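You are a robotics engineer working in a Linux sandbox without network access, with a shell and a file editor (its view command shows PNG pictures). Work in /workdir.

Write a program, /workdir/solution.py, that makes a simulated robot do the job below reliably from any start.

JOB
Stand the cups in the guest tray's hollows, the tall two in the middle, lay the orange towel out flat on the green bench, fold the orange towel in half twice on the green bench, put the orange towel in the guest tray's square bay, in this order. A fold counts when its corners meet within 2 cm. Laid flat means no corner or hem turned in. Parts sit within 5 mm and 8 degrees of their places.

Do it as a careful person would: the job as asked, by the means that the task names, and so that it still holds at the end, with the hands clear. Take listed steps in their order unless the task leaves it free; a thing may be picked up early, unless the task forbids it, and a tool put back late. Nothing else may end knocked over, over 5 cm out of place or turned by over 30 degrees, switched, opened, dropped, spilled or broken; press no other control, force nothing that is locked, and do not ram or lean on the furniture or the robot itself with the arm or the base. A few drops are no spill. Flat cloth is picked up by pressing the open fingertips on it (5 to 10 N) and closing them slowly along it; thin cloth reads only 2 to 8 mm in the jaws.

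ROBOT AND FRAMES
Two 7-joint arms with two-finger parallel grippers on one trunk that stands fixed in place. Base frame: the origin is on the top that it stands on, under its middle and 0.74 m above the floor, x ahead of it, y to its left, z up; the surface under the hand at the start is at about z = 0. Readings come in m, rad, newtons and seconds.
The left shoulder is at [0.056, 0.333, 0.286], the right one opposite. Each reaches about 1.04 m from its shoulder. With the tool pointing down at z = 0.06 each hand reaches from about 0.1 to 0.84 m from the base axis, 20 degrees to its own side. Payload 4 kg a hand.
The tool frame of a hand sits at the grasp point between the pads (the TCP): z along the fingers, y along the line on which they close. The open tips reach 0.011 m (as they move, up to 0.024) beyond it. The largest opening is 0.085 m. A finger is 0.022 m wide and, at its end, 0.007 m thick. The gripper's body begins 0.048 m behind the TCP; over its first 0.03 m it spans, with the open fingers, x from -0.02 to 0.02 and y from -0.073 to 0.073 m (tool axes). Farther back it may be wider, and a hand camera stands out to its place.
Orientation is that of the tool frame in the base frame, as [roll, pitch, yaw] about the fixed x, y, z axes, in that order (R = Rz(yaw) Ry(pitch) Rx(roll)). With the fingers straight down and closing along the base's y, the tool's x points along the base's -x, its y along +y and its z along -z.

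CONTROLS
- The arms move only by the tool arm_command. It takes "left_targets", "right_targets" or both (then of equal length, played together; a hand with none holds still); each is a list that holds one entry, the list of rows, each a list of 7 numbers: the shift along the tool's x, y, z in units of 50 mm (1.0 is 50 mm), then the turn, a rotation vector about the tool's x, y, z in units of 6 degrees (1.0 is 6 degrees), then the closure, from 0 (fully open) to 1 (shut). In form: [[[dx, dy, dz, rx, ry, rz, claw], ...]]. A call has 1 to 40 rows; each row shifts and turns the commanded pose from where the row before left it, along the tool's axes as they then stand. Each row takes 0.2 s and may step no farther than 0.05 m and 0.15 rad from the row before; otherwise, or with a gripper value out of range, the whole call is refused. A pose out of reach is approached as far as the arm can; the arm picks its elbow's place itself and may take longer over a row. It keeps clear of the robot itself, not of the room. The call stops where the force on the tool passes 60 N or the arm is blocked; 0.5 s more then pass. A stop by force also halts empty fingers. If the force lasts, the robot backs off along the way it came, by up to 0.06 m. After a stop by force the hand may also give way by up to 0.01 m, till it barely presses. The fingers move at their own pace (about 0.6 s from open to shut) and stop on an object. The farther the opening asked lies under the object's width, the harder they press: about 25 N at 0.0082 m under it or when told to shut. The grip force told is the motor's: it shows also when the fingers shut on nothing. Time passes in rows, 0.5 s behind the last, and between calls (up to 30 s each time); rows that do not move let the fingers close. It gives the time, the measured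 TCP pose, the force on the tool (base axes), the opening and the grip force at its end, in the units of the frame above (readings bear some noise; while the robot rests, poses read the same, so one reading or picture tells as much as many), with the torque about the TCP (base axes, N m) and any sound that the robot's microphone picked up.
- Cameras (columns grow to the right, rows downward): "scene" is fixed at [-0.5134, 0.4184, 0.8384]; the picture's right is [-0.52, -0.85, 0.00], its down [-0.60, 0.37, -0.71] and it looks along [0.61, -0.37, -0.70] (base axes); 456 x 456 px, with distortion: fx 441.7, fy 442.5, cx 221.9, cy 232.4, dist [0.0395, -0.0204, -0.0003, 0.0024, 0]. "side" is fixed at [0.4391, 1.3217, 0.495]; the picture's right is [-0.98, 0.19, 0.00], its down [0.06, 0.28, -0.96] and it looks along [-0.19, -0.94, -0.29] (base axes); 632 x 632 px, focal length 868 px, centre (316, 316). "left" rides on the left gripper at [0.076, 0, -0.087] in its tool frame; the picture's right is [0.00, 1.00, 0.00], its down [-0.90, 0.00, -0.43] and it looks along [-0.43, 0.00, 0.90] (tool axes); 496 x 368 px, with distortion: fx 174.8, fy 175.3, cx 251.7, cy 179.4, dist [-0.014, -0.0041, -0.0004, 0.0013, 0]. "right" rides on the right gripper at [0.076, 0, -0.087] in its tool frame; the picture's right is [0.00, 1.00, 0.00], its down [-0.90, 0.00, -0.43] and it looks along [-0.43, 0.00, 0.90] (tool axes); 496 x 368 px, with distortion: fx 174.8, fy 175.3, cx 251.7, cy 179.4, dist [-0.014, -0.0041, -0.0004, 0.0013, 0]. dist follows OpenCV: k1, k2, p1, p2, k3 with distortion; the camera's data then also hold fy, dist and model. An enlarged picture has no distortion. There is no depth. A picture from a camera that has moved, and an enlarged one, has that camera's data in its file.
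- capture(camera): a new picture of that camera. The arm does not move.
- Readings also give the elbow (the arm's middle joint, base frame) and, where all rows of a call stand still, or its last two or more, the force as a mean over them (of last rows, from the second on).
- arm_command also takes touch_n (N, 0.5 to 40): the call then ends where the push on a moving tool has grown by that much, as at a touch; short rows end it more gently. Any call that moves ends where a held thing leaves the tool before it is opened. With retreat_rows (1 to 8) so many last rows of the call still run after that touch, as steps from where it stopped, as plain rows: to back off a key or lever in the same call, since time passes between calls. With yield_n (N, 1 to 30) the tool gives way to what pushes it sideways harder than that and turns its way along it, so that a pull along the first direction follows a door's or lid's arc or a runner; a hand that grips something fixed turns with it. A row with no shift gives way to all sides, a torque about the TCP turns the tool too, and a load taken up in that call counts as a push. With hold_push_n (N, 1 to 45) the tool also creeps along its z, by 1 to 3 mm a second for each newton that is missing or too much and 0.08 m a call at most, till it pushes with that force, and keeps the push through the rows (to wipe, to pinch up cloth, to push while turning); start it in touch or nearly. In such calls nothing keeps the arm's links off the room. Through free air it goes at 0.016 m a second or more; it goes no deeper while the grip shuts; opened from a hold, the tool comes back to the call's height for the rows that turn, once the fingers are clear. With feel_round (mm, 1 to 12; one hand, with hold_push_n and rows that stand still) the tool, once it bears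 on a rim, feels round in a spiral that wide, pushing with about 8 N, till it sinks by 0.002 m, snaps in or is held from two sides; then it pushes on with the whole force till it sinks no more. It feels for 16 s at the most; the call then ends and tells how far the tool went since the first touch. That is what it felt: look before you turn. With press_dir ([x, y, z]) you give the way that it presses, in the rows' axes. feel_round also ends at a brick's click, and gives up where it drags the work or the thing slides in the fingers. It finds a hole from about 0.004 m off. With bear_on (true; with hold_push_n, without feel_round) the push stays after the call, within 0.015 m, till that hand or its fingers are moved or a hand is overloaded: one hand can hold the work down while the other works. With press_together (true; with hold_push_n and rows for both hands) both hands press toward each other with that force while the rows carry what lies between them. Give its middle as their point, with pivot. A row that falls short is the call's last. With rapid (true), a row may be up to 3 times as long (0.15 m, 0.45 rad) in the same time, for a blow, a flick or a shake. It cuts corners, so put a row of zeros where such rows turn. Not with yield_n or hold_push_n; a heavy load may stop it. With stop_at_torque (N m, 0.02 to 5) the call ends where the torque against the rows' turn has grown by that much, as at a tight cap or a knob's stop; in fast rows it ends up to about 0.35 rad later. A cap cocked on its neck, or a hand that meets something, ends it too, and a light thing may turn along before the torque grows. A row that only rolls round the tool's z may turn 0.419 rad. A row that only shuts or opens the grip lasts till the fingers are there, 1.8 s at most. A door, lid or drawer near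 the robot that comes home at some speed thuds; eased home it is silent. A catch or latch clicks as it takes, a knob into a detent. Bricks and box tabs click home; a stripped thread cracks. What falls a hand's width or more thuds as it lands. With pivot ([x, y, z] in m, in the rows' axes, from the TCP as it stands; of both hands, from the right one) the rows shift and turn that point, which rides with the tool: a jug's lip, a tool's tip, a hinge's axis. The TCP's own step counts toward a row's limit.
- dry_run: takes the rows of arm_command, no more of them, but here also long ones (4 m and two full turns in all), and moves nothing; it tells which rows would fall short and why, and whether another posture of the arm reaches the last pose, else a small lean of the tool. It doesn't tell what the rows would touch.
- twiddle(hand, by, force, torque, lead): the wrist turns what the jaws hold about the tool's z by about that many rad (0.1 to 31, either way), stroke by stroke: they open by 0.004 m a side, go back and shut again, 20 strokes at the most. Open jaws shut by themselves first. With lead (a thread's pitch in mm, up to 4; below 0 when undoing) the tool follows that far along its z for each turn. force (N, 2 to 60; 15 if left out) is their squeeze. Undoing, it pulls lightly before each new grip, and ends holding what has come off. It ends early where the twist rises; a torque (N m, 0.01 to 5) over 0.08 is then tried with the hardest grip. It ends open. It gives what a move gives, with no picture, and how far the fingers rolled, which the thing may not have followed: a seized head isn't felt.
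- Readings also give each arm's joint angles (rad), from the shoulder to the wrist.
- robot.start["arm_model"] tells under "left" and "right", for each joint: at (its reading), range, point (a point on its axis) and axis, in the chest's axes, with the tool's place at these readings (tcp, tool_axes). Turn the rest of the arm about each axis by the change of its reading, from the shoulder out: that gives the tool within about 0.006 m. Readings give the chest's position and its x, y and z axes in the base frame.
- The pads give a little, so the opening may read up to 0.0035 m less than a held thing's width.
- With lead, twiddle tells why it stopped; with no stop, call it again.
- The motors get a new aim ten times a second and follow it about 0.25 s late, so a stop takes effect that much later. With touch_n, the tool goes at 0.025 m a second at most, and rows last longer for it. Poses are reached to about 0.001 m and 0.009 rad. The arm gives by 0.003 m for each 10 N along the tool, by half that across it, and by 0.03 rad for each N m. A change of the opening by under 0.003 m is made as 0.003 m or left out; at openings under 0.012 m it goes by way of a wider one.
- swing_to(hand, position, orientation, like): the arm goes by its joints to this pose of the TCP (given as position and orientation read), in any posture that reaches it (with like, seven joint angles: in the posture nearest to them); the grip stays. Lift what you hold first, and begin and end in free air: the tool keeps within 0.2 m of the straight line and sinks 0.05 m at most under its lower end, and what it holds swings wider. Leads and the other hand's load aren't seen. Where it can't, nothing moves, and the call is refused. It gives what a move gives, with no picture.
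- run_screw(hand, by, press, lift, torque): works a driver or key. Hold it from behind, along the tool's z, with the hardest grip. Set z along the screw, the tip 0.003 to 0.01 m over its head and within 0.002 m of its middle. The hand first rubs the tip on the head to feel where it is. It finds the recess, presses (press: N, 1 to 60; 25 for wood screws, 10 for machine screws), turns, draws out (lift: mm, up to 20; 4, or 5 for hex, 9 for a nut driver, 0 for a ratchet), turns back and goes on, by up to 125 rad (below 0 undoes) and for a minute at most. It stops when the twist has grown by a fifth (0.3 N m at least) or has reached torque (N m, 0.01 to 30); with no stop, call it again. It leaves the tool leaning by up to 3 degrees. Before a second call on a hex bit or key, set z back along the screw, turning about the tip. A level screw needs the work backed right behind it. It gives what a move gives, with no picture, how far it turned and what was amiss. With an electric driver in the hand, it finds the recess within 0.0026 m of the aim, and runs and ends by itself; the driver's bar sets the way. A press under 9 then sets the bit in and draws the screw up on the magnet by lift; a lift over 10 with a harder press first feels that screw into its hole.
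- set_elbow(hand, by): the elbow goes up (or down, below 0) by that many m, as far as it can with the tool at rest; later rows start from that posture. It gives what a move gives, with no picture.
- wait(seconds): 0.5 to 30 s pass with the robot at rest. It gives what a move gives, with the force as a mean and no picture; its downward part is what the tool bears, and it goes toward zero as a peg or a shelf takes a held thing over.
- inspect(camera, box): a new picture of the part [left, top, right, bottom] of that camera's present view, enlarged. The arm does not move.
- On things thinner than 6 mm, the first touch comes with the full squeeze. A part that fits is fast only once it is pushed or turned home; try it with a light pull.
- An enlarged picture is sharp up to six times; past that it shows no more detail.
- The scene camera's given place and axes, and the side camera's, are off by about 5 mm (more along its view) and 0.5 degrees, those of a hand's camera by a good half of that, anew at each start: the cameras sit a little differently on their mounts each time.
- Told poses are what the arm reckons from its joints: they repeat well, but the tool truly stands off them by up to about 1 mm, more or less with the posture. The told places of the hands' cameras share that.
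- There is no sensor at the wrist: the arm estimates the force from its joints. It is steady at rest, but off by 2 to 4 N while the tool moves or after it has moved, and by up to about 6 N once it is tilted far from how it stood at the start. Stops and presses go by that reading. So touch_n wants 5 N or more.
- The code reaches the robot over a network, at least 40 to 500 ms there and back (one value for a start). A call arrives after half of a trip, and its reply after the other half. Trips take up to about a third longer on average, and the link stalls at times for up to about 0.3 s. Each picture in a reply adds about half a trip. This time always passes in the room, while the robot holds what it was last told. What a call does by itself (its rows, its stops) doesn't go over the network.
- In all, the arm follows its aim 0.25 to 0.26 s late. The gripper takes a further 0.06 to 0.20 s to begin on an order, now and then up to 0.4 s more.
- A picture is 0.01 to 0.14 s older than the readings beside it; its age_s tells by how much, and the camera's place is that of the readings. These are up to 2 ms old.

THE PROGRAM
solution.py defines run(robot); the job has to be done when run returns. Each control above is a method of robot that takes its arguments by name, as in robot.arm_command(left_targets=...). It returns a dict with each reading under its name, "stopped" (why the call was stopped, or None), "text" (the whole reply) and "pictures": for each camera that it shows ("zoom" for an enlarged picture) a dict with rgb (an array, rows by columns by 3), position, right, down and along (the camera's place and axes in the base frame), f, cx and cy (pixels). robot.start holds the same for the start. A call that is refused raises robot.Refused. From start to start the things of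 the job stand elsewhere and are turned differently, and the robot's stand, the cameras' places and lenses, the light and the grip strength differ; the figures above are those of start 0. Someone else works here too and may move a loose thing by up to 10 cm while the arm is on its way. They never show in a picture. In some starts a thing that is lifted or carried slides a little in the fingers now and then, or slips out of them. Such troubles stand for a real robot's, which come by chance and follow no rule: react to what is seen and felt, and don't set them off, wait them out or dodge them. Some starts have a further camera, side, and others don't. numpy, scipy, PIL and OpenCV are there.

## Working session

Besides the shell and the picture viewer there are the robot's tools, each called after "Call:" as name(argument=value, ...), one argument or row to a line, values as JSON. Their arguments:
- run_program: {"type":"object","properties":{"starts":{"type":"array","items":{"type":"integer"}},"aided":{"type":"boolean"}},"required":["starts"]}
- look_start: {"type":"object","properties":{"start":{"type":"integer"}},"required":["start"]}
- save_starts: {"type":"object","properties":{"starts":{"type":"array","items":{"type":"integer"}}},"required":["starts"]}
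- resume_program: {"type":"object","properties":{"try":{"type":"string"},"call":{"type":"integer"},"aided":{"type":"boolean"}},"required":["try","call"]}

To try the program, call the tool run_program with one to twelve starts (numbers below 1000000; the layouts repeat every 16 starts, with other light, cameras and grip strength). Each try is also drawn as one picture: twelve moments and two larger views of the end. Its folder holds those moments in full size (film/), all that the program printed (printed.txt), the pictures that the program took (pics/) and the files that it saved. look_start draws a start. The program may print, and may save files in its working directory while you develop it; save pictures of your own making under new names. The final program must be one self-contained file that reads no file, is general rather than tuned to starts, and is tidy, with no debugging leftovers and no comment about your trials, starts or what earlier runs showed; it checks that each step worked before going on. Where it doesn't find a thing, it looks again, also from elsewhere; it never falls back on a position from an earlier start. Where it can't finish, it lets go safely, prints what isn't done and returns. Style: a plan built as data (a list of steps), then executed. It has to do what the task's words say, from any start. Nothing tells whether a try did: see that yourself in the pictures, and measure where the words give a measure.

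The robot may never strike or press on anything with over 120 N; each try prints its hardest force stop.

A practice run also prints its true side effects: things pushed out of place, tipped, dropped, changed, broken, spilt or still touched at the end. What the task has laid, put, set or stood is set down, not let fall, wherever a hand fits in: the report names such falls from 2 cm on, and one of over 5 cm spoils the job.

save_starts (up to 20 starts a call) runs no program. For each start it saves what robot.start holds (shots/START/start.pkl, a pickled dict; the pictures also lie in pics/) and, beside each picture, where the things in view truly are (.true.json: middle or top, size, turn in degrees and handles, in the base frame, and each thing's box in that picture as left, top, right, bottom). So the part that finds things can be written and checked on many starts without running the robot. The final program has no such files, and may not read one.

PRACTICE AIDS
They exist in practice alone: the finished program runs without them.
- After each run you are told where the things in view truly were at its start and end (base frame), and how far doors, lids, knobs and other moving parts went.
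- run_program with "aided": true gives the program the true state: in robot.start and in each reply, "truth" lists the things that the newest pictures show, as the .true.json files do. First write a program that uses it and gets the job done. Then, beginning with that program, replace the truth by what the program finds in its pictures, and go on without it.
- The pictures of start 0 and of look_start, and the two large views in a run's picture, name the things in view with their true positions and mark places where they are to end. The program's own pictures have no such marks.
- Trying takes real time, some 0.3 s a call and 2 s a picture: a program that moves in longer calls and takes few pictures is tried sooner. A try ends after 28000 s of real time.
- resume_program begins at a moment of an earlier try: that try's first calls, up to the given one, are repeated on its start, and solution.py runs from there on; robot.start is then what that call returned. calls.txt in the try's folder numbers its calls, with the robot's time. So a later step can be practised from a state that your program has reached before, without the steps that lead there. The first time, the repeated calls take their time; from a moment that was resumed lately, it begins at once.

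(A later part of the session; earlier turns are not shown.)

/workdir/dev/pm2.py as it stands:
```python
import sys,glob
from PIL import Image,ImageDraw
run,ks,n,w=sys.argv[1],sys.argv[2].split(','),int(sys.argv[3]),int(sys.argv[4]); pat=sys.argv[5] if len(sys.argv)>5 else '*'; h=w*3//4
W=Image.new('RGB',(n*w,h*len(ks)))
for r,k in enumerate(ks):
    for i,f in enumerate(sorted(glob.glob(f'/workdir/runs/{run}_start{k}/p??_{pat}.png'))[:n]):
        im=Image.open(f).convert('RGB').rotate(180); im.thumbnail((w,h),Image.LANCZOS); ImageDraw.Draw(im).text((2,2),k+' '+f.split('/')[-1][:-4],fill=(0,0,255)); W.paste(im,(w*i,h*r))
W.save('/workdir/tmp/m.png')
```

Call:
run_program(
  starts=[0,1,2,3,4,5,6,7,8,9,10,11],
  aided=true,
)

```text
start 0: the program ran to its end; ended at 292 s after 94 calls; force stops 0; side effects: none; picture: runs/030_start0/film.png
truly, at the start (base frame, m): low tasting cup middle [0.213, 0.237, 0.014], turned -147.0 degrees; tall aroma cup middle [0.025, 0.18, 0.025], turned -79.0 degrees; tall aroma cup middle [0.1, 0.132, 0.025], turned 3.0 degrees; low tasting cup middle [0.183, 0.085, 0.014], turned -44.0 degrees; orange towel middle [0.408, -0.195, 0.019], its own corners [[0.423, -0.109, 0.002], [0.378, -0.175, 0.001], [0.329, -0.248, 0.001], [0.531, -0.185, 0.01]], 24% lying open; green bench top [0.345, -0.195, 0.0], turned -90.0 degrees; guest tray's square bay top [0.452, 0.23, 0.006], turned -90.0 degrees; guest tray middle [0.42, 0.23, 0.009], turned -90.0 degrees; red tape gun middle [0.254, 0.552, 0.029], turned 5.0 degrees
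truly, at the end (base frame, m): low tasting cup middle [0.213, 0.237, 0.014], turned -147.0 degrees; tall aroma cup middle [0.025, 0.18, 0.025], turned -79.0 degrees; tall aroma cup middle [0.1, 0.132, 0.025], turned 3.0 degrees; low tasting cup middle [0.183, 0.085, 0.014], turned -44.0 degrees; orange towel middle [0.453, 0.245, 0.011], its own corners [[0.396, 0.181, 0.02], [0.393, 0.169, 0.008], [0.394, 0.166, 0.007], [0.394, 0.195, 0.015]], 27% lying open; green bench top [0.345, -0.195, 0.0], turned -90.0 degrees; guest tray's square bay top [0.452, 0.23, 0.006], turned -90.0 degrees; folded teal t-shirt middle [0.33, -0.61, 0.031], turned -89.0 degrees; folded teal t-shirt middle [0.34, -0.606, 0.01], turned -91.0 degrees; guest tray middle [0.42, 0.23, 0.009], turned -90.0 degrees; teal t-shirt middle [0.629, -0.624, 0.032], its own corners (two of the hem, then the upper outer ends) [[0.611, -0.685, 0.007], [0.605, -0.625, 0.006], [0.609, -0.542, 0.006], [0.662, -0.693, 0.006]], the middle of its top edge [0.649, -0.57, 0.011], 22% lying open; bamboo basket middle [0.62, -0.63, 0.03], turned -90.0 degrees

start 1: the program ran to its end; ended at 150 s after 46 calls; force stops 0; side effects: none; picture: runs/030_start1/film.png
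truly, at the start (base frame, m): low tasting cup middle [0.133, 0.248, 0.014], turned -149.0 degrees; tall aroma cup middle [0.181, -0.034, 0.025], turned 55.0 degrees; tall aroma cup middle [0.242, 0.065, 0.025], turned -85.0 degrees; low tasting cup middle [0.092, 0.129, 0.014], turned 173.0 degrees; orange towel middle [0.336, -0.192, 0.019], its own corners [[0.345, -0.106, 0.002], [0.309, -0.172, 0.001], [0.254, -0.239, 0.002], [0.456, -0.179, 0.016]], 23% lying open; green bench top [0.345, -0.195, 0.0], turned -90.0 degrees; guest tray's square bay top [0.452, 0.23, 0.006], turned -90.0 degrees; guest tray middle [0.42, 0.23, 0.009], turned -90.0 degrees; red tape gun middle [0.254, 0.552, 0.029], turned 5.0 degrees
truly, at the end (base frame, m): low tasting cup middle [0.133, 0.248, 0.014], turned -149.0 degrees; tall aroma cup middle [0.181, -0.034, 0.025], turned 55.0 degrees; tall aroma cup middle [0.241, 0.067, 0.025], turned -84.0 degrees; low tasting cup middle [0.092, 0.129, 0.014], turned 173.0 degrees; orange towel middle [0.438, -0.08, 0.004], its own corners [[0.373, 0.053, 0.001], [0.369, -0.207, 0.008], [0.377, -0.212, 0.001], [0.387, 0.048, 0.001]], 48% lying open; green bench top [0.345, -0.195, 0.0], turned -90.0 degrees; guest tray's square bay top [0.452, 0.23, 0.006], turned -90.0 degrees; folded teal t-shirt middle [0.33, -0.61, 0.031], turned -89.0 degrees; folded teal t-shirt middle [0.34, -0.606, 0.01], turned -91.0 degrees; teal t-shirt middle [0.629, -0.624, 0.032], its own corners (two of the hem, then the upper outer ends) [[0.611, -0.685, 0.007], [0.605, -0.625, 0.006], [0.609, -0.542, 0.006], [0.662, -0.693, 0.006]], the middle of its top edge [0.649, -0.57, 0.011], 22% lying open; bamboo basket middle [0.62, -0.63, 0.03], turned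 -90.0 degrees

start 2: the program ran to its end; ended at 204 s after 67 calls; force stops 0; side effects: none; picture: runs/030_start2/film.png
truly, at the start (base frame, m): low tasting cup middle [0.198, 0.125, 0.014], turned -149.0 degrees; tall aroma cup middle [0.091, 0.174, 0.025], turned 32.0 degrees; tall aroma cup middle [0.287, 0.072, 0.025], turned 93.0 degrees; low tasting cup middle [0.204, 0.282, 0.014], turned 76.0 degrees; orange towel middle [0.385, -0.156, 0.018], its own corners [[0.338, -0.055, 0.001], [0.353, -0.145, 0.001], [0.357, -0.294, 0.002], [0.469, -0.095, 0.021]], 23% lying open; green bench top [0.345, -0.195, 0.0], turned -90.0 degrees; guest tray's square bay top [0.452, 0.23, 0.006], turned -90.0 degrees; guest tray middle [0.42, 0.23, 0.009], turned -90.0 degrees; red tape gun middle [0.254, 0.552, 0.029], turned 5.0 degrees
truly, at the end (base frame, m): low tasting cup middle [0.198, 0.125, 0.014], turned -149.0 degrees; tall aroma cup middle [0.091, 0.174, 0.025], turned 32.0 degrees; tall aroma cup middle [0.286, 0.072, 0.025], turned 93.0 degrees; low tasting cup middle [0.204, 0.282, 0.014], turned 76.0 degrees; orange towel middle [0.45, 0.236, 0.012], its own corners [[0.512, 0.195, 0.016], [0.509, 0.157, 0.007], [0.515, 0.157, 0.011], [0.514, 0.177, 0.013]], 27% lying open; green bench top [0.345, -0.195, 0.0], turned -90.0 degrees; guest tray's square bay top [0.452, 0.23, 0.006], turned -90.0 degrees; folded teal t-shirt middle [0.33, -0.61, 0.031], turned -89.0 degrees; folded teal t-shirt middle [0.34, -0.606, 0.01], turned -91.0 degrees; guest tray middle [0.42, 0.23, 0.009], turned -90.0 degrees; teal t-shirt middle [0.629, -0.624, 0.032], its own corners (two of the hem, then the upper outer ends) [[0.611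, -0.685, 0.007], [0.605, -0.625, 0.006], [0.609, -0.542, 0.006], [0.662, -0.693, 0.006]], the middle of its top edge [0.649, -0.57, 0.011], 22% lying open; bamboo basket middle [0.62, -0.63, 0.03], turned -90.0 degrees

start 3: the program ran to its end; ended at 142 s after 47 calls; force stops 0; side effects: none; picture: runs/030_start3/film.png
truly, at the start (base frame, m): low tasting cup middle [0.157, 0.306, 0.014], turned 104.0 degrees; tall aroma cup middle [0.23, 0.166, 0.025], turned 24.0 degrees; tall aroma cup middle [0.235, 0.059, 0.025], turned -28.0 degrees; low tasting cup middle [0.072, 0.091, 0.014], turned -93.0 degrees; orange towel middle [0.428, -0.257, 0.017], its own corners [[0.43, -0.169, 0.003], [0.402, -0.239, 0.001], [0.343, -0.33, 0.004], [0.536, -0.221, 0.013]], 25% lying open; green bench top [0.345, -0.195, 0.0], turned -90.0 degrees; guest tray's square bay top [0.452, 0.23, 0.006], turned -90.0 degrees; guest tray middle [0.42, 0.23, 0.009], turned -90.0 degrees; red tape gun middle [0.253, 0.552, 0.029], turned 5.0 degrees; leaflet middle [0.603, 0.775, 0.133], turned -90.0 degrees
truly, at the end (base frame, m): low tasting cup middle [0.157, 0.306, 0.014], turned 104.0 degrees; tall aroma cup middle [0.23, 0.166, 0.025], turned 24.0 degrees; tall aroma cup middle [0.235, 0.06, 0.025], turned -24.0 degrees; low tasting cup middle [0.072, 0.091, 0.014], turned -93.0 degrees; orange towel middle [0.439, -0.084, 0.003], its own corners [[0.376, 0.05, 0.001], [0.372, -0.217, 0.002], [0.38, -0.218, 0.002], [0.389, 0.043, 0.001]], 49% lying open; green bench top [0.345, -0.195, 0.0], turned -90.0 degrees; guest tray's square bay top [0.452, 0.23, 0.006], turned -90.0 degrees; folded teal t-shirt middle [0.33, -0.61, 0.031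], turned -89.0 degrees; folded teal t-shirt middle [0.34, -0.606, 0.01], turned -91.0 degrees; teal t-shirt middle [0.629, -0.624, 0.032], its own corners (two of the hem, then the upper outer ends) [[0.611, -0.685, 0.007], [0.606, -0.625, 0.006], [0.609, -0.542, 0.006], [0.662, -0.693, 0.006]], the middle of its top edge [0.649, -0.57, 0.011], 22% lying open; bamboo basket middle [0.62, -0.63, 0.03], turned -90.0 degrees

start 4: the program ran to its end; ended at 175 s after 68 calls; force stops 0; side effects: none; picture: runs/030_start4/film.png
truly, at the start (base frame, m): low tasting cup middle [0.155, 0.342, 0.014], turned 88.0 degrees; tall aroma cup middle [0.181, 0.006, 0.025], turned 109.0 degrees; tall aroma cup middle [0.198, 0.269, 0.025], turned -162.0 degrees; low tasting cup middle [0.084, 0.056, 0.014], turned 172.0 degrees; orange towel middle [0.407, -0.25, 0.018], its own corners [[0.402, -0.143, 0.001], [0.374, -0.229, 0.001], [0.336, -0.345, 0.019], [0.503, -0.209, 0.019]], 24% lying open; green bench top [0.345, -0.195, 0.0], turned -90.0 degrees; guest tray's square bay top [0.452, 0.23, 0.006], turned -90.0 degrees; guest tray middle [0.42, 0.23, 0.009], turned -90.0 degrees; red tape gun middle [0.253, 0.552, 0.029], turned 5.0 degrees
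truly, at the end (base frame, m): low tasting cup middle [0.155, 0.342, 0.014], turned 88.0 degrees; tall aroma cup middle [0.181, 0.006, 0.025], turned 109.0 degrees; tall aroma cup middle [0.198, 0.269, 0.025], turned -162.0 degrees; low tasting cup middle [0.084, 0.056, 0.014], turned 172.0 degrees; orange towel middle [0.459, 0.218, 0.011], its own corners [[0.528, 0.171, 0.017], [0.526, 0.152, 0.007], [0.531, 0.158, 0.015], [0.524, 0.153, 0.018]], 26% lying open; green bench top [0.345, -0.195, 0.0], turned -90.0 degrees; guest tray's square bay top [0.452, 0.23, 0.006], turned -90.0 degrees; folded teal t-shirt middle [0.33, -0.61, 0.031], turned -89.0 degrees; folded teal t-shirt middle [0.34, -0.606, 0.01], turned -91.0 degrees; guest tray middle [0.42, 0.23, 0.009], turned -90.0 degrees; teal t-shirt middle [0.629, -0.624, 0.032], its own corners (two of the hem, then the upper outer ends) [[0.611, -0.685, 0.007], [0.606, -0.625, 0.006], [0.609, -0.542, 0.006], [0.662, -0.693, 0.006]], the middle of its top edge [0.649, -0.57, 0.011], 22% lying open; bamboo basket middle [0.62, -0.63, 0.03], turned -90.0 degrees

start 5: the program ran to its end; ended at 198 s after 65 calls; force stops 0; side effects: none; picture: runs/030_start5/film.png
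truly, at the start (base frame, m): low tasting cup middle [0.167, 0.231, 0.014], turned -67.0 degrees; tall aroma cup middle [0.241, 0.295, 0.025], turned -156.0 degrees; tall aroma cup middle [0.087, 0.063, 0.025], turned 104.0 degrees; low tasting cup middle [0.18, 0.015, 0.014], turned -177.0 degrees; orange towel middle [0.436, -0.2, 0.017], its own corners [[0.408, -0.12, 0.002], [0.406, -0.193, 0.001], [0.377, -0.263, 0.002], [0.547, -0.145, 0.017]], 24% lying open; green bench top [0.345, -0.195, 0.0], turned -90.0 degrees; guest tray's square bay top [0.452, 0.23, 0.006], turned -90.0 degrees; guest tray middle [0.42, 0.23, 0.009], turned -90.0 degrees; red tape gun middle [0.253, 0.552, 0.029], turned 5.0 degrees
truly, at the end (base frame, m): low tasting cup middle [0.167, 0.231, 0.014], turned -67.0 degrees; tall aroma cup middle [0.241, 0.295, 0.025], turned -156.0 degrees; tall aroma cup middle [0.087, 0.063, 0.025], turned 104.0 degrees; low tasting cup middle [0.18, 0.015, 0.014], turned -177.0 degrees; orange towel middle [0.438, -0.077, 0.004], its own corners [[0.371, 0.046, 0.001], [0.37, -0.205, 0.002], [0.377, -0.211, 0.001], [0.391, 0.035, 0.012]], 49% lying open; green bench top [0.345, -0.195, 0.0], turned -90.0 degrees; guest tray's square bay top [0.452, 0.23, 0.006], turned -90.0 degrees; folded teal t-shirt middle [0.33, -0.61, 0.031], turned -89.0 degrees; folded teal t-shirt middle [0.34, -0.606, 0.01], turned -91.0 degrees; teal t-shirt middle [0.629, -0.624, 0.032], its own corners (two of the hem, then the upper outer ends) [[0.611, -0.685, 0.007], [0.606, -0.625, 0.006], [0.609, -0.542, 0.006], [0.662, -0.693, 0.006]], the middle of its top edge [0.649, -0.57, 0.011], 22% lying open; bamboo basket middle [0.62, -0.63, 0.03], turned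 -90.0 degrees

start 6: the program ran to its end; ended at 199 s after 71 calls; force stops 0; side effects: none; picture: runs/030_start6/film.png
truly, at the start (base frame, m): low tasting cup middle [0.107, -0.014, 0.014], turned 161.0 degrees; tall aroma cup middle [0.186, 0.227, 0.025], turned 178.0 degrees; tall aroma cup middle [0.198, 0.129, 0.025], turned 159.0 degrees; low tasting cup middle [0.073, 0.232, 0.014], turned -43.0 degrees; orange towel middle [0.369, -0.172, 0.018], its own corners [[0.337, -0.09, 0.007], [0.342, -0.167, 0.001], [0.315, -0.268, 0.002], [0.453, -0.103, 0.011]], 24% lying open; green bench top [0.295, -0.195, 0.0], turned -90.0 degrees; guest tray's square bay top [0.402, 0.23, 0.006], turned -90.0 degrees; guest tray middle [0.37, 0.23, 0.009], turned -90.0 degrees
truly, at the end (base frame, m): low tasting cup middle [0.107, -0.014, 0.014], turned 161.0 degrees; tall aroma cup middle [0.186, 0.227, 0.025], turned 178.0 degrees; tall aroma cup middle [0.198, 0.129, 0.025], turned 159.0 degrees; low tasting cup middle [0.073, 0.232, 0.014], turned -43.0 degrees; orange towel middle [0.422, -0.087, 0.004], its own corners [[0.354, 0.046, 0.001], [0.356, -0.217, 0.006], [0.368, -0.227, 0.001], [0.368, 0.041, 0.001]], 48% lying open; green bench top [0.295, -0.195, 0.0], turned -90.0 degrees; guest tray's square bay top [0.402, 0.23, 0.006], turned -90.0 degrees; folded teal t-shirt middle [0.28, -0.61, 0.031], turned -89.0 degrees; folded teal t-shirt middle [0.29, -0.606, 0.01], turned -91.0 degrees; teal t-shirt middle [0.579, -0.624, 0.032], its own corners (two of the hem, then the upper outer ends) [[0.561, -0.685, 0.007], [0.555, -0.625, 0.006], [0.559, -0.542, 0.006], [0.612, -0.693, 0.006]], the middle of its top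 edge [0.599, -0.57, 0.011], 22% lying open; bamboo basket middle [0.57, -0.63, 0.03], turned -90.0 degrees

start 7: the program ran to its end; ended at 164 s after 55 calls; force stops 0; side effects: none; picture: runs/030_start7/film.png
truly, at the start (base frame, m): low tasting cup middle [0.118, 0.148, 0.014], turned 64.0 degrees; tall aroma cup middle [0.139, 0.065, 0.025], turned -74.0 degrees; tall aroma cup middle [0.193, 0.358, 0.025], turned 88.0 degrees; low tasting cup middle [0.233, 0.195, 0.014], turned 130.0 degrees; orange towel middle [0.408, -0.29, 0.015], its own corners [[0.433, -0.204, 0.003], [0.386, -0.268, 0.001], [0.307, -0.343, 0.002], [0.514, -0.266, 0.001]], 25% lying open; green bench top [0.345, -0.195, 0.0], turned -90.0 degrees; guest tray's square bay top [0.452, 0.23, 0.006], turned -90.0 degrees; guest tray middle [0.42, 0.23, 0.009], turned -90.0 degrees; red tape gun middle [0.253, 0.552, 0.029], turned 5.0 degrees
truly, at the end (base frame, m): low tasting cup middle [0.118, 0.148, 0.014], turned 64.0 degrees; tall aroma cup middle [0.139, 0.065, 0.025], turned -74.0 degrees; tall aroma cup middle [0.193, 0.358, 0.025], turned 88.0 degrees; low tasting cup middle [0.233, 0.195, 0.014], turned 130.0 degrees; orange towel middle [0.439, -0.075, 0.004], its own corners [[0.376, 0.056, 0.014], [0.372, -0.206, 0.006], [0.384, -0.214, 0.001], [0.4, 0.046, 0.001]], 50% lying open; green bench top [0.345, -0.195, 0.0], turned -90.0 degrees; guest tray's square bay top [0.452, 0.23, 0.006], turned -90.0 degrees; folded teal t-shirt middle [0.33, -0.61, 0.031], turned -89.0 degrees; folded teal t-shirt middle [0.34, -0.606, 0.01], turned -91.0 degrees; teal t-shirt middle [0.629, -0.624, 0.032], its own corners (two of the hem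, then the upper outer ends) [[0.611, -0.685, 0.007], [0.606, -0.625, 0.006], [0.609, -0.542, 0.006], [0.662, -0.693, 0.006]], the middle of its top edge [0.649, -0.57, 0.011], 22% lying open; bamboo basket middle [0.62, -0.63, 0.03], turned -90.0 degrees

start 8: the program ran to its end; ended at 242 s after 84 calls; force stops 0; side effects: none; picture: runs/030_start8/film.png
truly, at the start (base frame, m): low tasting cup middle [0.143, 0.087, 0.014], turned -16.0 degrees; tall aroma cup middle [0.12, 0.219, 0.025], turned -80.0 degrees; tall aroma cup middle [0.179, -0.005, 0.025], turned 155.0 degrees; low tasting cup middle [0.161, 0.307, 0.014], turned 129.0 degrees; orange towel middle [0.356, -0.185, 0.018], its own corners [[0.305, -0.062, 0.001], [0.328, -0.16, 0.001], [0.296, -0.224, 0.001], [0.478, -0.173, 0.006]], 25% lying open; green bench top [0.345, -0.195, 0.0], turned -90.0 degrees; guest tray's square bay top [0.452, 0.23, 0.006], turned -90.0 degrees; guest tray middle [0.42, 0.23, 0.009], turned -90.0 degrees; red tape gun middle [0.254, 0.552, 0.029], turned 5.0 degrees
truly, at the end (base frame, m): low tasting cup middle [0.143, 0.087, 0.014], turned -16.0 degrees; tall aroma cup middle [0.12, 0.219, 0.025], turned -80.0 degrees; tall aroma cup middle [0.179, -0.005, 0.025], turned 155.0 degrees; low tasting cup middle [0.161, 0.307, 0.014], turned 129.0 degrees; orange towel middle [0.45, 0.219, 0.011], its own corners [[0.526, 0.184, 0.015], [0.51, 0.148, 0.007], [0.513, 0.151, 0.009], [0.499, 0.14, 0.018]], 27% lying open; green bench top [0.345, -0.195, 0.0], turned -90.0 degrees; guest tray's square bay top [0.452, 0.23, 0.006], turned -90.0 degrees; folded teal t-shirt middle [0.33, -0.61, 0.031], turned -89.0 degrees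; folded teal t-shirt middle [0.34, -0.606, 0.01], turned -91.0 degrees; guest tray middle [0.42, 0.23, 0.009], turned -90.0 degrees; teal t-shirt middle [0.629, -0.624, 0.032], its own corners (two of the hem, then the upper outer ends) [[0.611, -0.685, 0.007], [0.605, -0.625, 0.006], [0.609, -0.542, 0.006], [0.662, -0.693, 0.006]], the middle of its top edge [0.649, -0.57, 0.011], 22% lying open; bamboo basket middle [0.62, -0.63, 0.03], turned -90.0 degrees

start 9: the program ran to its end; ended at 290 s after 91 calls; force stops 0; side effects: none; picture: runs/030_start9/film.png
truly, at the start (base frame, m): low tasting cup middle [0.191, 0.261, 0.014], turned -74.0 degrees; tall aroma cup middle [0.0, 0.462, 0.025], turned 96.0 degrees; tall aroma cup middle [0.106, 0.231, 0.025], turned -10.0 degrees; low tasting cup middle [0.168, 0.39, 0.014], turned 50.0 degrees; orange towel middle [0.414, -0.021, 0.017], its own corners [[0.418, 0.065, 0.002], [0.388, -0.004, 0.001], [0.332, -0.101, 0.004], [0.522, 0.005, 0.018]], 23% lying open; green bench top [0.295, -0.045, 0.0], turned -90.0 degrees; guest tray's square bay top [0.402, 0.38, 0.006], turned -90.0 degrees; red tape gun middle [0.204, 0.702, 0.029], turned 5.0 degrees; guest tray middle [0.37, 0.38, 0.009], turned -90.0 degrees; leaflet middle [0.554, 0.925, 0.133], turned -90.0 degrees
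truly, at the end (base frame, m): low tasting cup middle [0.191, 0.261, 0.014], turned -74.0 degrees; tall aroma cup middle [0.0, 0.462, 0.025], turned 96.0 degrees; tall aroma cup middle [0.106, 0.231, 0.025], turned -10.0 degrees; low tasting cup middle [0.168, 0.39, 0.014], turned 50.0 degrees; orange towel middle [0.416, 0.005, 0.002], its own corners [[0.289, 0.149, 0.01], [0.553, 0.137, 0.002], [0.551, -0.134, 0.001], [0.279, -0.12, 0.001]], 98% lying open; green bench top [0.295, -0.045, 0.0], turned -90.0 degrees; guest tray's square bay top [0.402, 0.38, 0.006], turned -90.0 degrees; folded teal t-shirt middle [0.28, -0.46, 0.031], turned -89.0 degrees; folded teal t-shirt middle [0.29, -0.456, 0.01], turned -91.0 degrees; teal t-shirt middle [0.579, -0.474, 0.032], its own corners (two of the hem, then the upper outer ends) [[0.561, -0.535, 0.007], [0.555, -0.475, 0.006], [0.559, -0.392, 0.006], [0.612, -0.543, 0.006]], the middle of its top edge [0.599, -0.42, 0.011], 22% lying open; bamboo basket middle [0.57, -0.48, 0.03], turned -90.0 degrees

start 10: the program ran to its end; ended at 190 s after 69 calls; force stops 0; side effects: none; picture: runs/030_start10/film.png
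truly, at the start (base frame, m): low tasting cup middle [0.24, 0.305, 0.014], turned 94.0 degrees; tall aroma cup middle [0.233, 0.245, 0.025], turned -179.0 degrees; tall aroma cup middle [0.215, 0.121, 0.025], turned -152.0 degrees; low tasting cup middle [0.048, 0.151, 0.014], turned 37.0 degrees; orange towel middle [0.375, -0.149, 0.015], its own corners [[0.401, -0.065, 0.002], [0.353, -0.127, 0.001], [0.272, -0.215, 0.001], [0.48, -0.139, 0.002]], 24% lying open; green bench top [0.345, -0.195, 0.0], turned -90.0 degrees; guest tray's square bay top [0.452, 0.23, 0.006], turned -90.0 degrees; guest tray middle [0.42, 0.23, 0.009], turned -90.0 degrees
truly, at the end (base frame, m): low tasting cup middle [0.24, 0.305, 0.014], turned 94.0 degrees; tall aroma cup middle [0.233, 0.245, 0.025], turned -179.0 degrees; tall aroma cup middle [0.215, 0.121, 0.025], turned -152.0 degrees; low tasting cup middle [0.048, 0.151, 0.014], turned 37.0 degrees; orange towel middle [0.457, 0.229, 0.011], its own corners [[0.527, 0.18, 0.018], [0.523, 0.164, 0.007], [0.524, 0.162, 0.013], [0.52, 0.164, 0.02]], 25% lying open; green bench top [0.345, -0.195, 0.0], turned -90.0 degrees; guest tray's square bay top [0.452, 0.23, 0.006], turned -90.0 degrees; folded teal t-shirt middle [0.33, -0.61, 0.031], turned -89.0 degrees; folded teal t-shirt middle [0.34, -0.606, 0.01], turned -91.0 degrees; guest tray middle [0.42, 0.23, 0.009], turned -90.0 degrees; teal t-shirt middle [0.629, -0.624, 0.032], its own corners (two of the hem, then the upper outer ends) [[0.611, -0.685, 0.007], [0.605, -0.625, 0.006], [0.609, -0.542, 0.006], [0.662, -0.693, 0.006]], the middle of its top edge [0.649, -0.57, 0.011], 22% lying open; bamboo basket middle [0.62, -0.63, 0.03], turned -90.0 degrees

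start 11: the program ran to its end; ended at 182 s after 61 calls; force stops 0; side effects: none; picture: runs/030_start11/film.png
truly, at the start (base frame, m): low tasting cup middle [0.223, 0.268, 0.014], turned 44.0 degrees; tall aroma cup middle [0.183, 0.14, 0.025], turned 34.0 degrees; tall aroma cup middle [0.124, 0.246, 0.025], turned -144.0 degrees; low tasting cup middle [0.176, 0.352, 0.014], turned 161.0 degrees; orange towel middle [0.395, -0.206, 0.016], its own corners [[0.389, -0.121, 0.002], [0.363, -0.194, 0.001], [0.32, -0.302, 0.004], [0.495, -0.159, 0.002]], 25% lying open; green bench top [0.345, -0.145, 0.0], turned -90.0 degrees; guest tray's square bay top [0.452, 0.28, 0.006], turned -90.0 degrees; guest tray middle [0.42, 0.28, 0.009], turned -90.0 degrees; red tape gun middle [0.254, 0.602, 0.029], turned 5.0 degrees
truly, at the end (base frame, m): low tasting cup middle [0.223, 0.268, 0.014], turned 44.0 degrees; tall aroma cup middle [0.183, 0.14, 0.025], turned 34.0 degrees; tall aroma cup middle [0.124, 0.246, 0.025], turned -144.0 degrees; low tasting cup middle [0.176, 0.352, 0.014], turned 161.0 degrees; orange towel middle [0.458, 0.283, 0.012], its own corners [[0.395, 0.209, 0.011], [0.397, 0.21, 0.009], [0.408, 0.205, 0.007], [0.408, 0.243, 0.036]], 26% lying open; green bench top [0.345, -0.145, 0.0], turned -90.0 degrees; guest tray's square bay top [0.452, 0.28, 0.006], turned -90.0 degrees; folded teal t-shirt middle [0.33, -0.56, 0.031], turned -89.0 degrees; folded teal t-shirt middle [0.34, -0.556, 0.01], turned -91.0 degrees; teal t-shirt middle [0.629, -0.574, 0.032], its own corners (two of the hem, then the upper outer ends) [[0.611, -0.635, 0.007], [0.605, -0.575, 0.006], [0.609, -0.492, 0.006], [0.662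, -0.643, 0.006]], the middle of its top edge [0.649, -0.52, 0.011], 22% lying open; bamboo basket middle [0.62, -0.58, 0.03], turned -90.0 degrees; guest tray middle [0.42, 0.28, 0.009], turned -90.0 degrees
```

```bash
cd /workdir; python3 dev/sum10.py 030 | cut -c1-330; grep -H TROUBLE runs/030_start*/log.txt | cut -c1-150; for k in 1 6; do grep -B3 -A1 TROUBLE runs/030_start$k/log.txt | cut -c1-330 | head -12; done
```

```text
0: A175(L22,c45,0.24) e H3.1/0.0 A205(L28,c50,0.29) e H2.3/3.5 A544(L176,c19,0.72) e H2.0/2.3 A685(L223,c13,0.91) E H2.3/2.3 A739(L261,c10,0.98) 
     VAR  1.0 H2.3/2.3 1=9(z14) [278,139,273,139][9,1,1,7] 
     H4.3 up=10 laid=86 free=23 2=11(z19) [139,134,139,138][4,2,4,2] 
     VAR bite 0.036 H7.4 2=19(z26) [134,140,141,123][6,6,4,2] VAR bite 0.046 H8.6 2=26(z29) [136,140,130,135][5,3,2,5] VAR bite 0.03 H5.5 pinched=28 laid=30 bay=30(z30) [138,144,140,146][6,3,4,1] BAY [7, 13] [1, 15] 6 
    
1: A17(L43,c34,0.23) e H3.3/3.0 A55(L199,c22,0.71) E H2.2/2.2 A744(L266,c4,0.97) 
     VAR flip 1.0 H2.2/2.2 1=11(z16) [280,138,274,141][6,1,2,4] 
     H9.2 1=15(z16) [145,241,140,282][1,5,1,8] 
    
2: A167(L18,c59,0.23) e H3.6/2.0 A603(L198,c15,0.77) E H2.0/2.4 A756(L268,c8,0.96) 
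     VAR  -1.0 H2.4/2.4 1=10(z14) [279,136,282,137][1,1,9,0] 
     H2.8 up=199 laid=70 free=21 2=21(z33) [138,147,135,141][5,1,1,3] 
     VAR bite 0.046 H8.0 2=24(z35) [138,137,135,143][1,1,1,4] VAR bite 0.03 H3.2 pinched=36 laid=38 bay=39(z39) [141,151,137,147][1,1,1,1] BAY [-3, 0] [-2, 6] -1 
    
3: A181(L65,c28,0.25) e H9.6/2.0 A588(L209,c19,0.76) E H2.4/2.4 A752(L267,c11,1.0) 
     VAR flip 1.0 H2.0/2.0 1=9(z15) [279,140,274,139][7,1,2,3] 
     H7.6 1=15(z17) [142,251,138,281][1,5,1,7] 
    
4: A179(L62,c57,0.24) e H3.2/2.9 A551(L204,c51,0.72) E H2.4/2.4 A749(L266,c5,0.98) 
     VAR  -1.0 H1.9/1.9 1=15(z14) [278,136,274,139][1,1,5,1] 
     H3.2 up=14 laid=89 free=30 2=15(z22) [141,138,132,138][3,1,3,3] 
     VAR bite 0.03 H8.9 2=16(z21) [139,140,135,136][2,4,0,4] VAR bite 0.056 H4.3 pinched=17 laid=22 bay=22(z31) [138,138,141,142][3,4,5,2] BAY [3, -14] [7, -12] 4 
    
5: A173(L46,c43,0.24) e H3.2/0.0 A191(L26,c43,0.27) e H3.2/2.1 A511(L192,c22,0.67) E H2.3/2.3 A727(L259,c8,0.96) E H2.3/2.3 A735(L262,c3,0.97) 
     VAR flip 1.0 H2.3/2.3 1=11(z15) [140,278,137,274][5,9,1,2] 
     H8.4 1=25(z16) [144,242,138,281][2,8,2,8] 
    
6: A164(L60,c37,0.24) e H3.6/2.0 A567(L206,c28,0.76) E H2.4/2.0 A73(L260,c13,0.98) E H2.4/7.7 A731(L259,c5,0.98) E H2.4/2.4 A729(L261,c4,0.98) 
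     VAR  1.0 H2.4/2.4 1=17(z17) [138,279,139,272][3,11,2,1] 
     H5.6 1=16(z19) [140,251,138,278][0,10,1,7] 
    
7: A188(L56,c40,0.25) e H4.0/0.0 A208(L65,c53,0.29) e H3.6/2.4 A538(L191,c36,0.7) E H2.0/2.0 A743(L264,c8,0.97) 
     VAR flip 1.0 H2.4/2.4 1=17(z15) [140,282,141,275][4,10,2,1] 
     H8.8 1=29(z22) [145,244,143,283][1,9,1,9] 
    
8: A182(L14,c36,0.25) e H3.1/2.3 A58(L205,c18,0.76) E H2.3/2.3 A738(L264,c14,0.98) E H2.3/2.3 A735(L263,c12,0.98) 
     VAR  -1.0 H2.3/2.3 1=8(z12) [136,272,133,276][1,1,4,6] 
     H3.1 up=36 laid=83 free=70 2=24(z17) [138,137,141,135][2,7,2,2] 
     VAR bite 0.046 H10.5 2=28(z24) [136,130,136,148][2,2,9,1] VAR bite 0.03 H9.0 2=32(z24) [135,133,139,145][2,2,11,2] VAR bite 0.056 H3.1 pinched=45 laid=52 bay=52(z31) [135,140,152,139][2,8,6,3] BAY [-5, -13] [-2, -11] -1 
    
9: A16(L55,c42,0.23) e H2.6/1.7 A529(L200,c20,0.69) e H2.0/6.3 A288(L74,c41,0.41) e H2.3/1.3 A564(L184,c11,0.74) E H2.3/2.3 A501(L174,c8,0.66) e H2.0/2.3 A579(L174,c13,0.76) E H2.3/2.3 A737(L260,c20,0.96) E H2.3/2.3 A746(L264,c17,0.98) 
    
10: A171(L12,c59,0.24) e H3.5/2.0 A548(L205,c6,0.72) E H2.5/2.7 A727(L259,c12,0.96) e H0.0/2.5 A741(L265,c11,0.99) 
     VAR  -1.0 H2.5/2.5 1=12(z14) [278,136,273,136][1,2,4,1] 
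     H3.2 up=12 laid=84 free=19 2=14(z19) [136,139,135,137][2,1,3,2] 
     VAR bite 0.03 H3.2 pinched=17 laid=21 bay=20(z28) [137,138,144,137][2,1,6,1] BAY [3, 2] [5, -1] 3 
    
11: A182(L50,c35,0.25) e H3.6/2.3 A566(L198,c14,0.73) E H2.0/2.9 A755(L269,c8,0.98) 
     VAR flip 1.0 H2.3/2.3 1=12(z15) [142,282,140,276][3,8,1,1] 
     H2.9 up=28 laid=80 free=75 2=49(z33) [146,141,136,140][1,1,2,8] 
     VAR bite 0.03 H3.2 pinched=50 laid=47 bay=48(z36) [141,155,143,138][9,6,1,5] BAY [8, 2] [6, 3] 5 
    
```

```bash
cd /workdir; python3 dev/pm2.py 030 0,2,4,8,10,11 4 400
```

```text
(no output)
```

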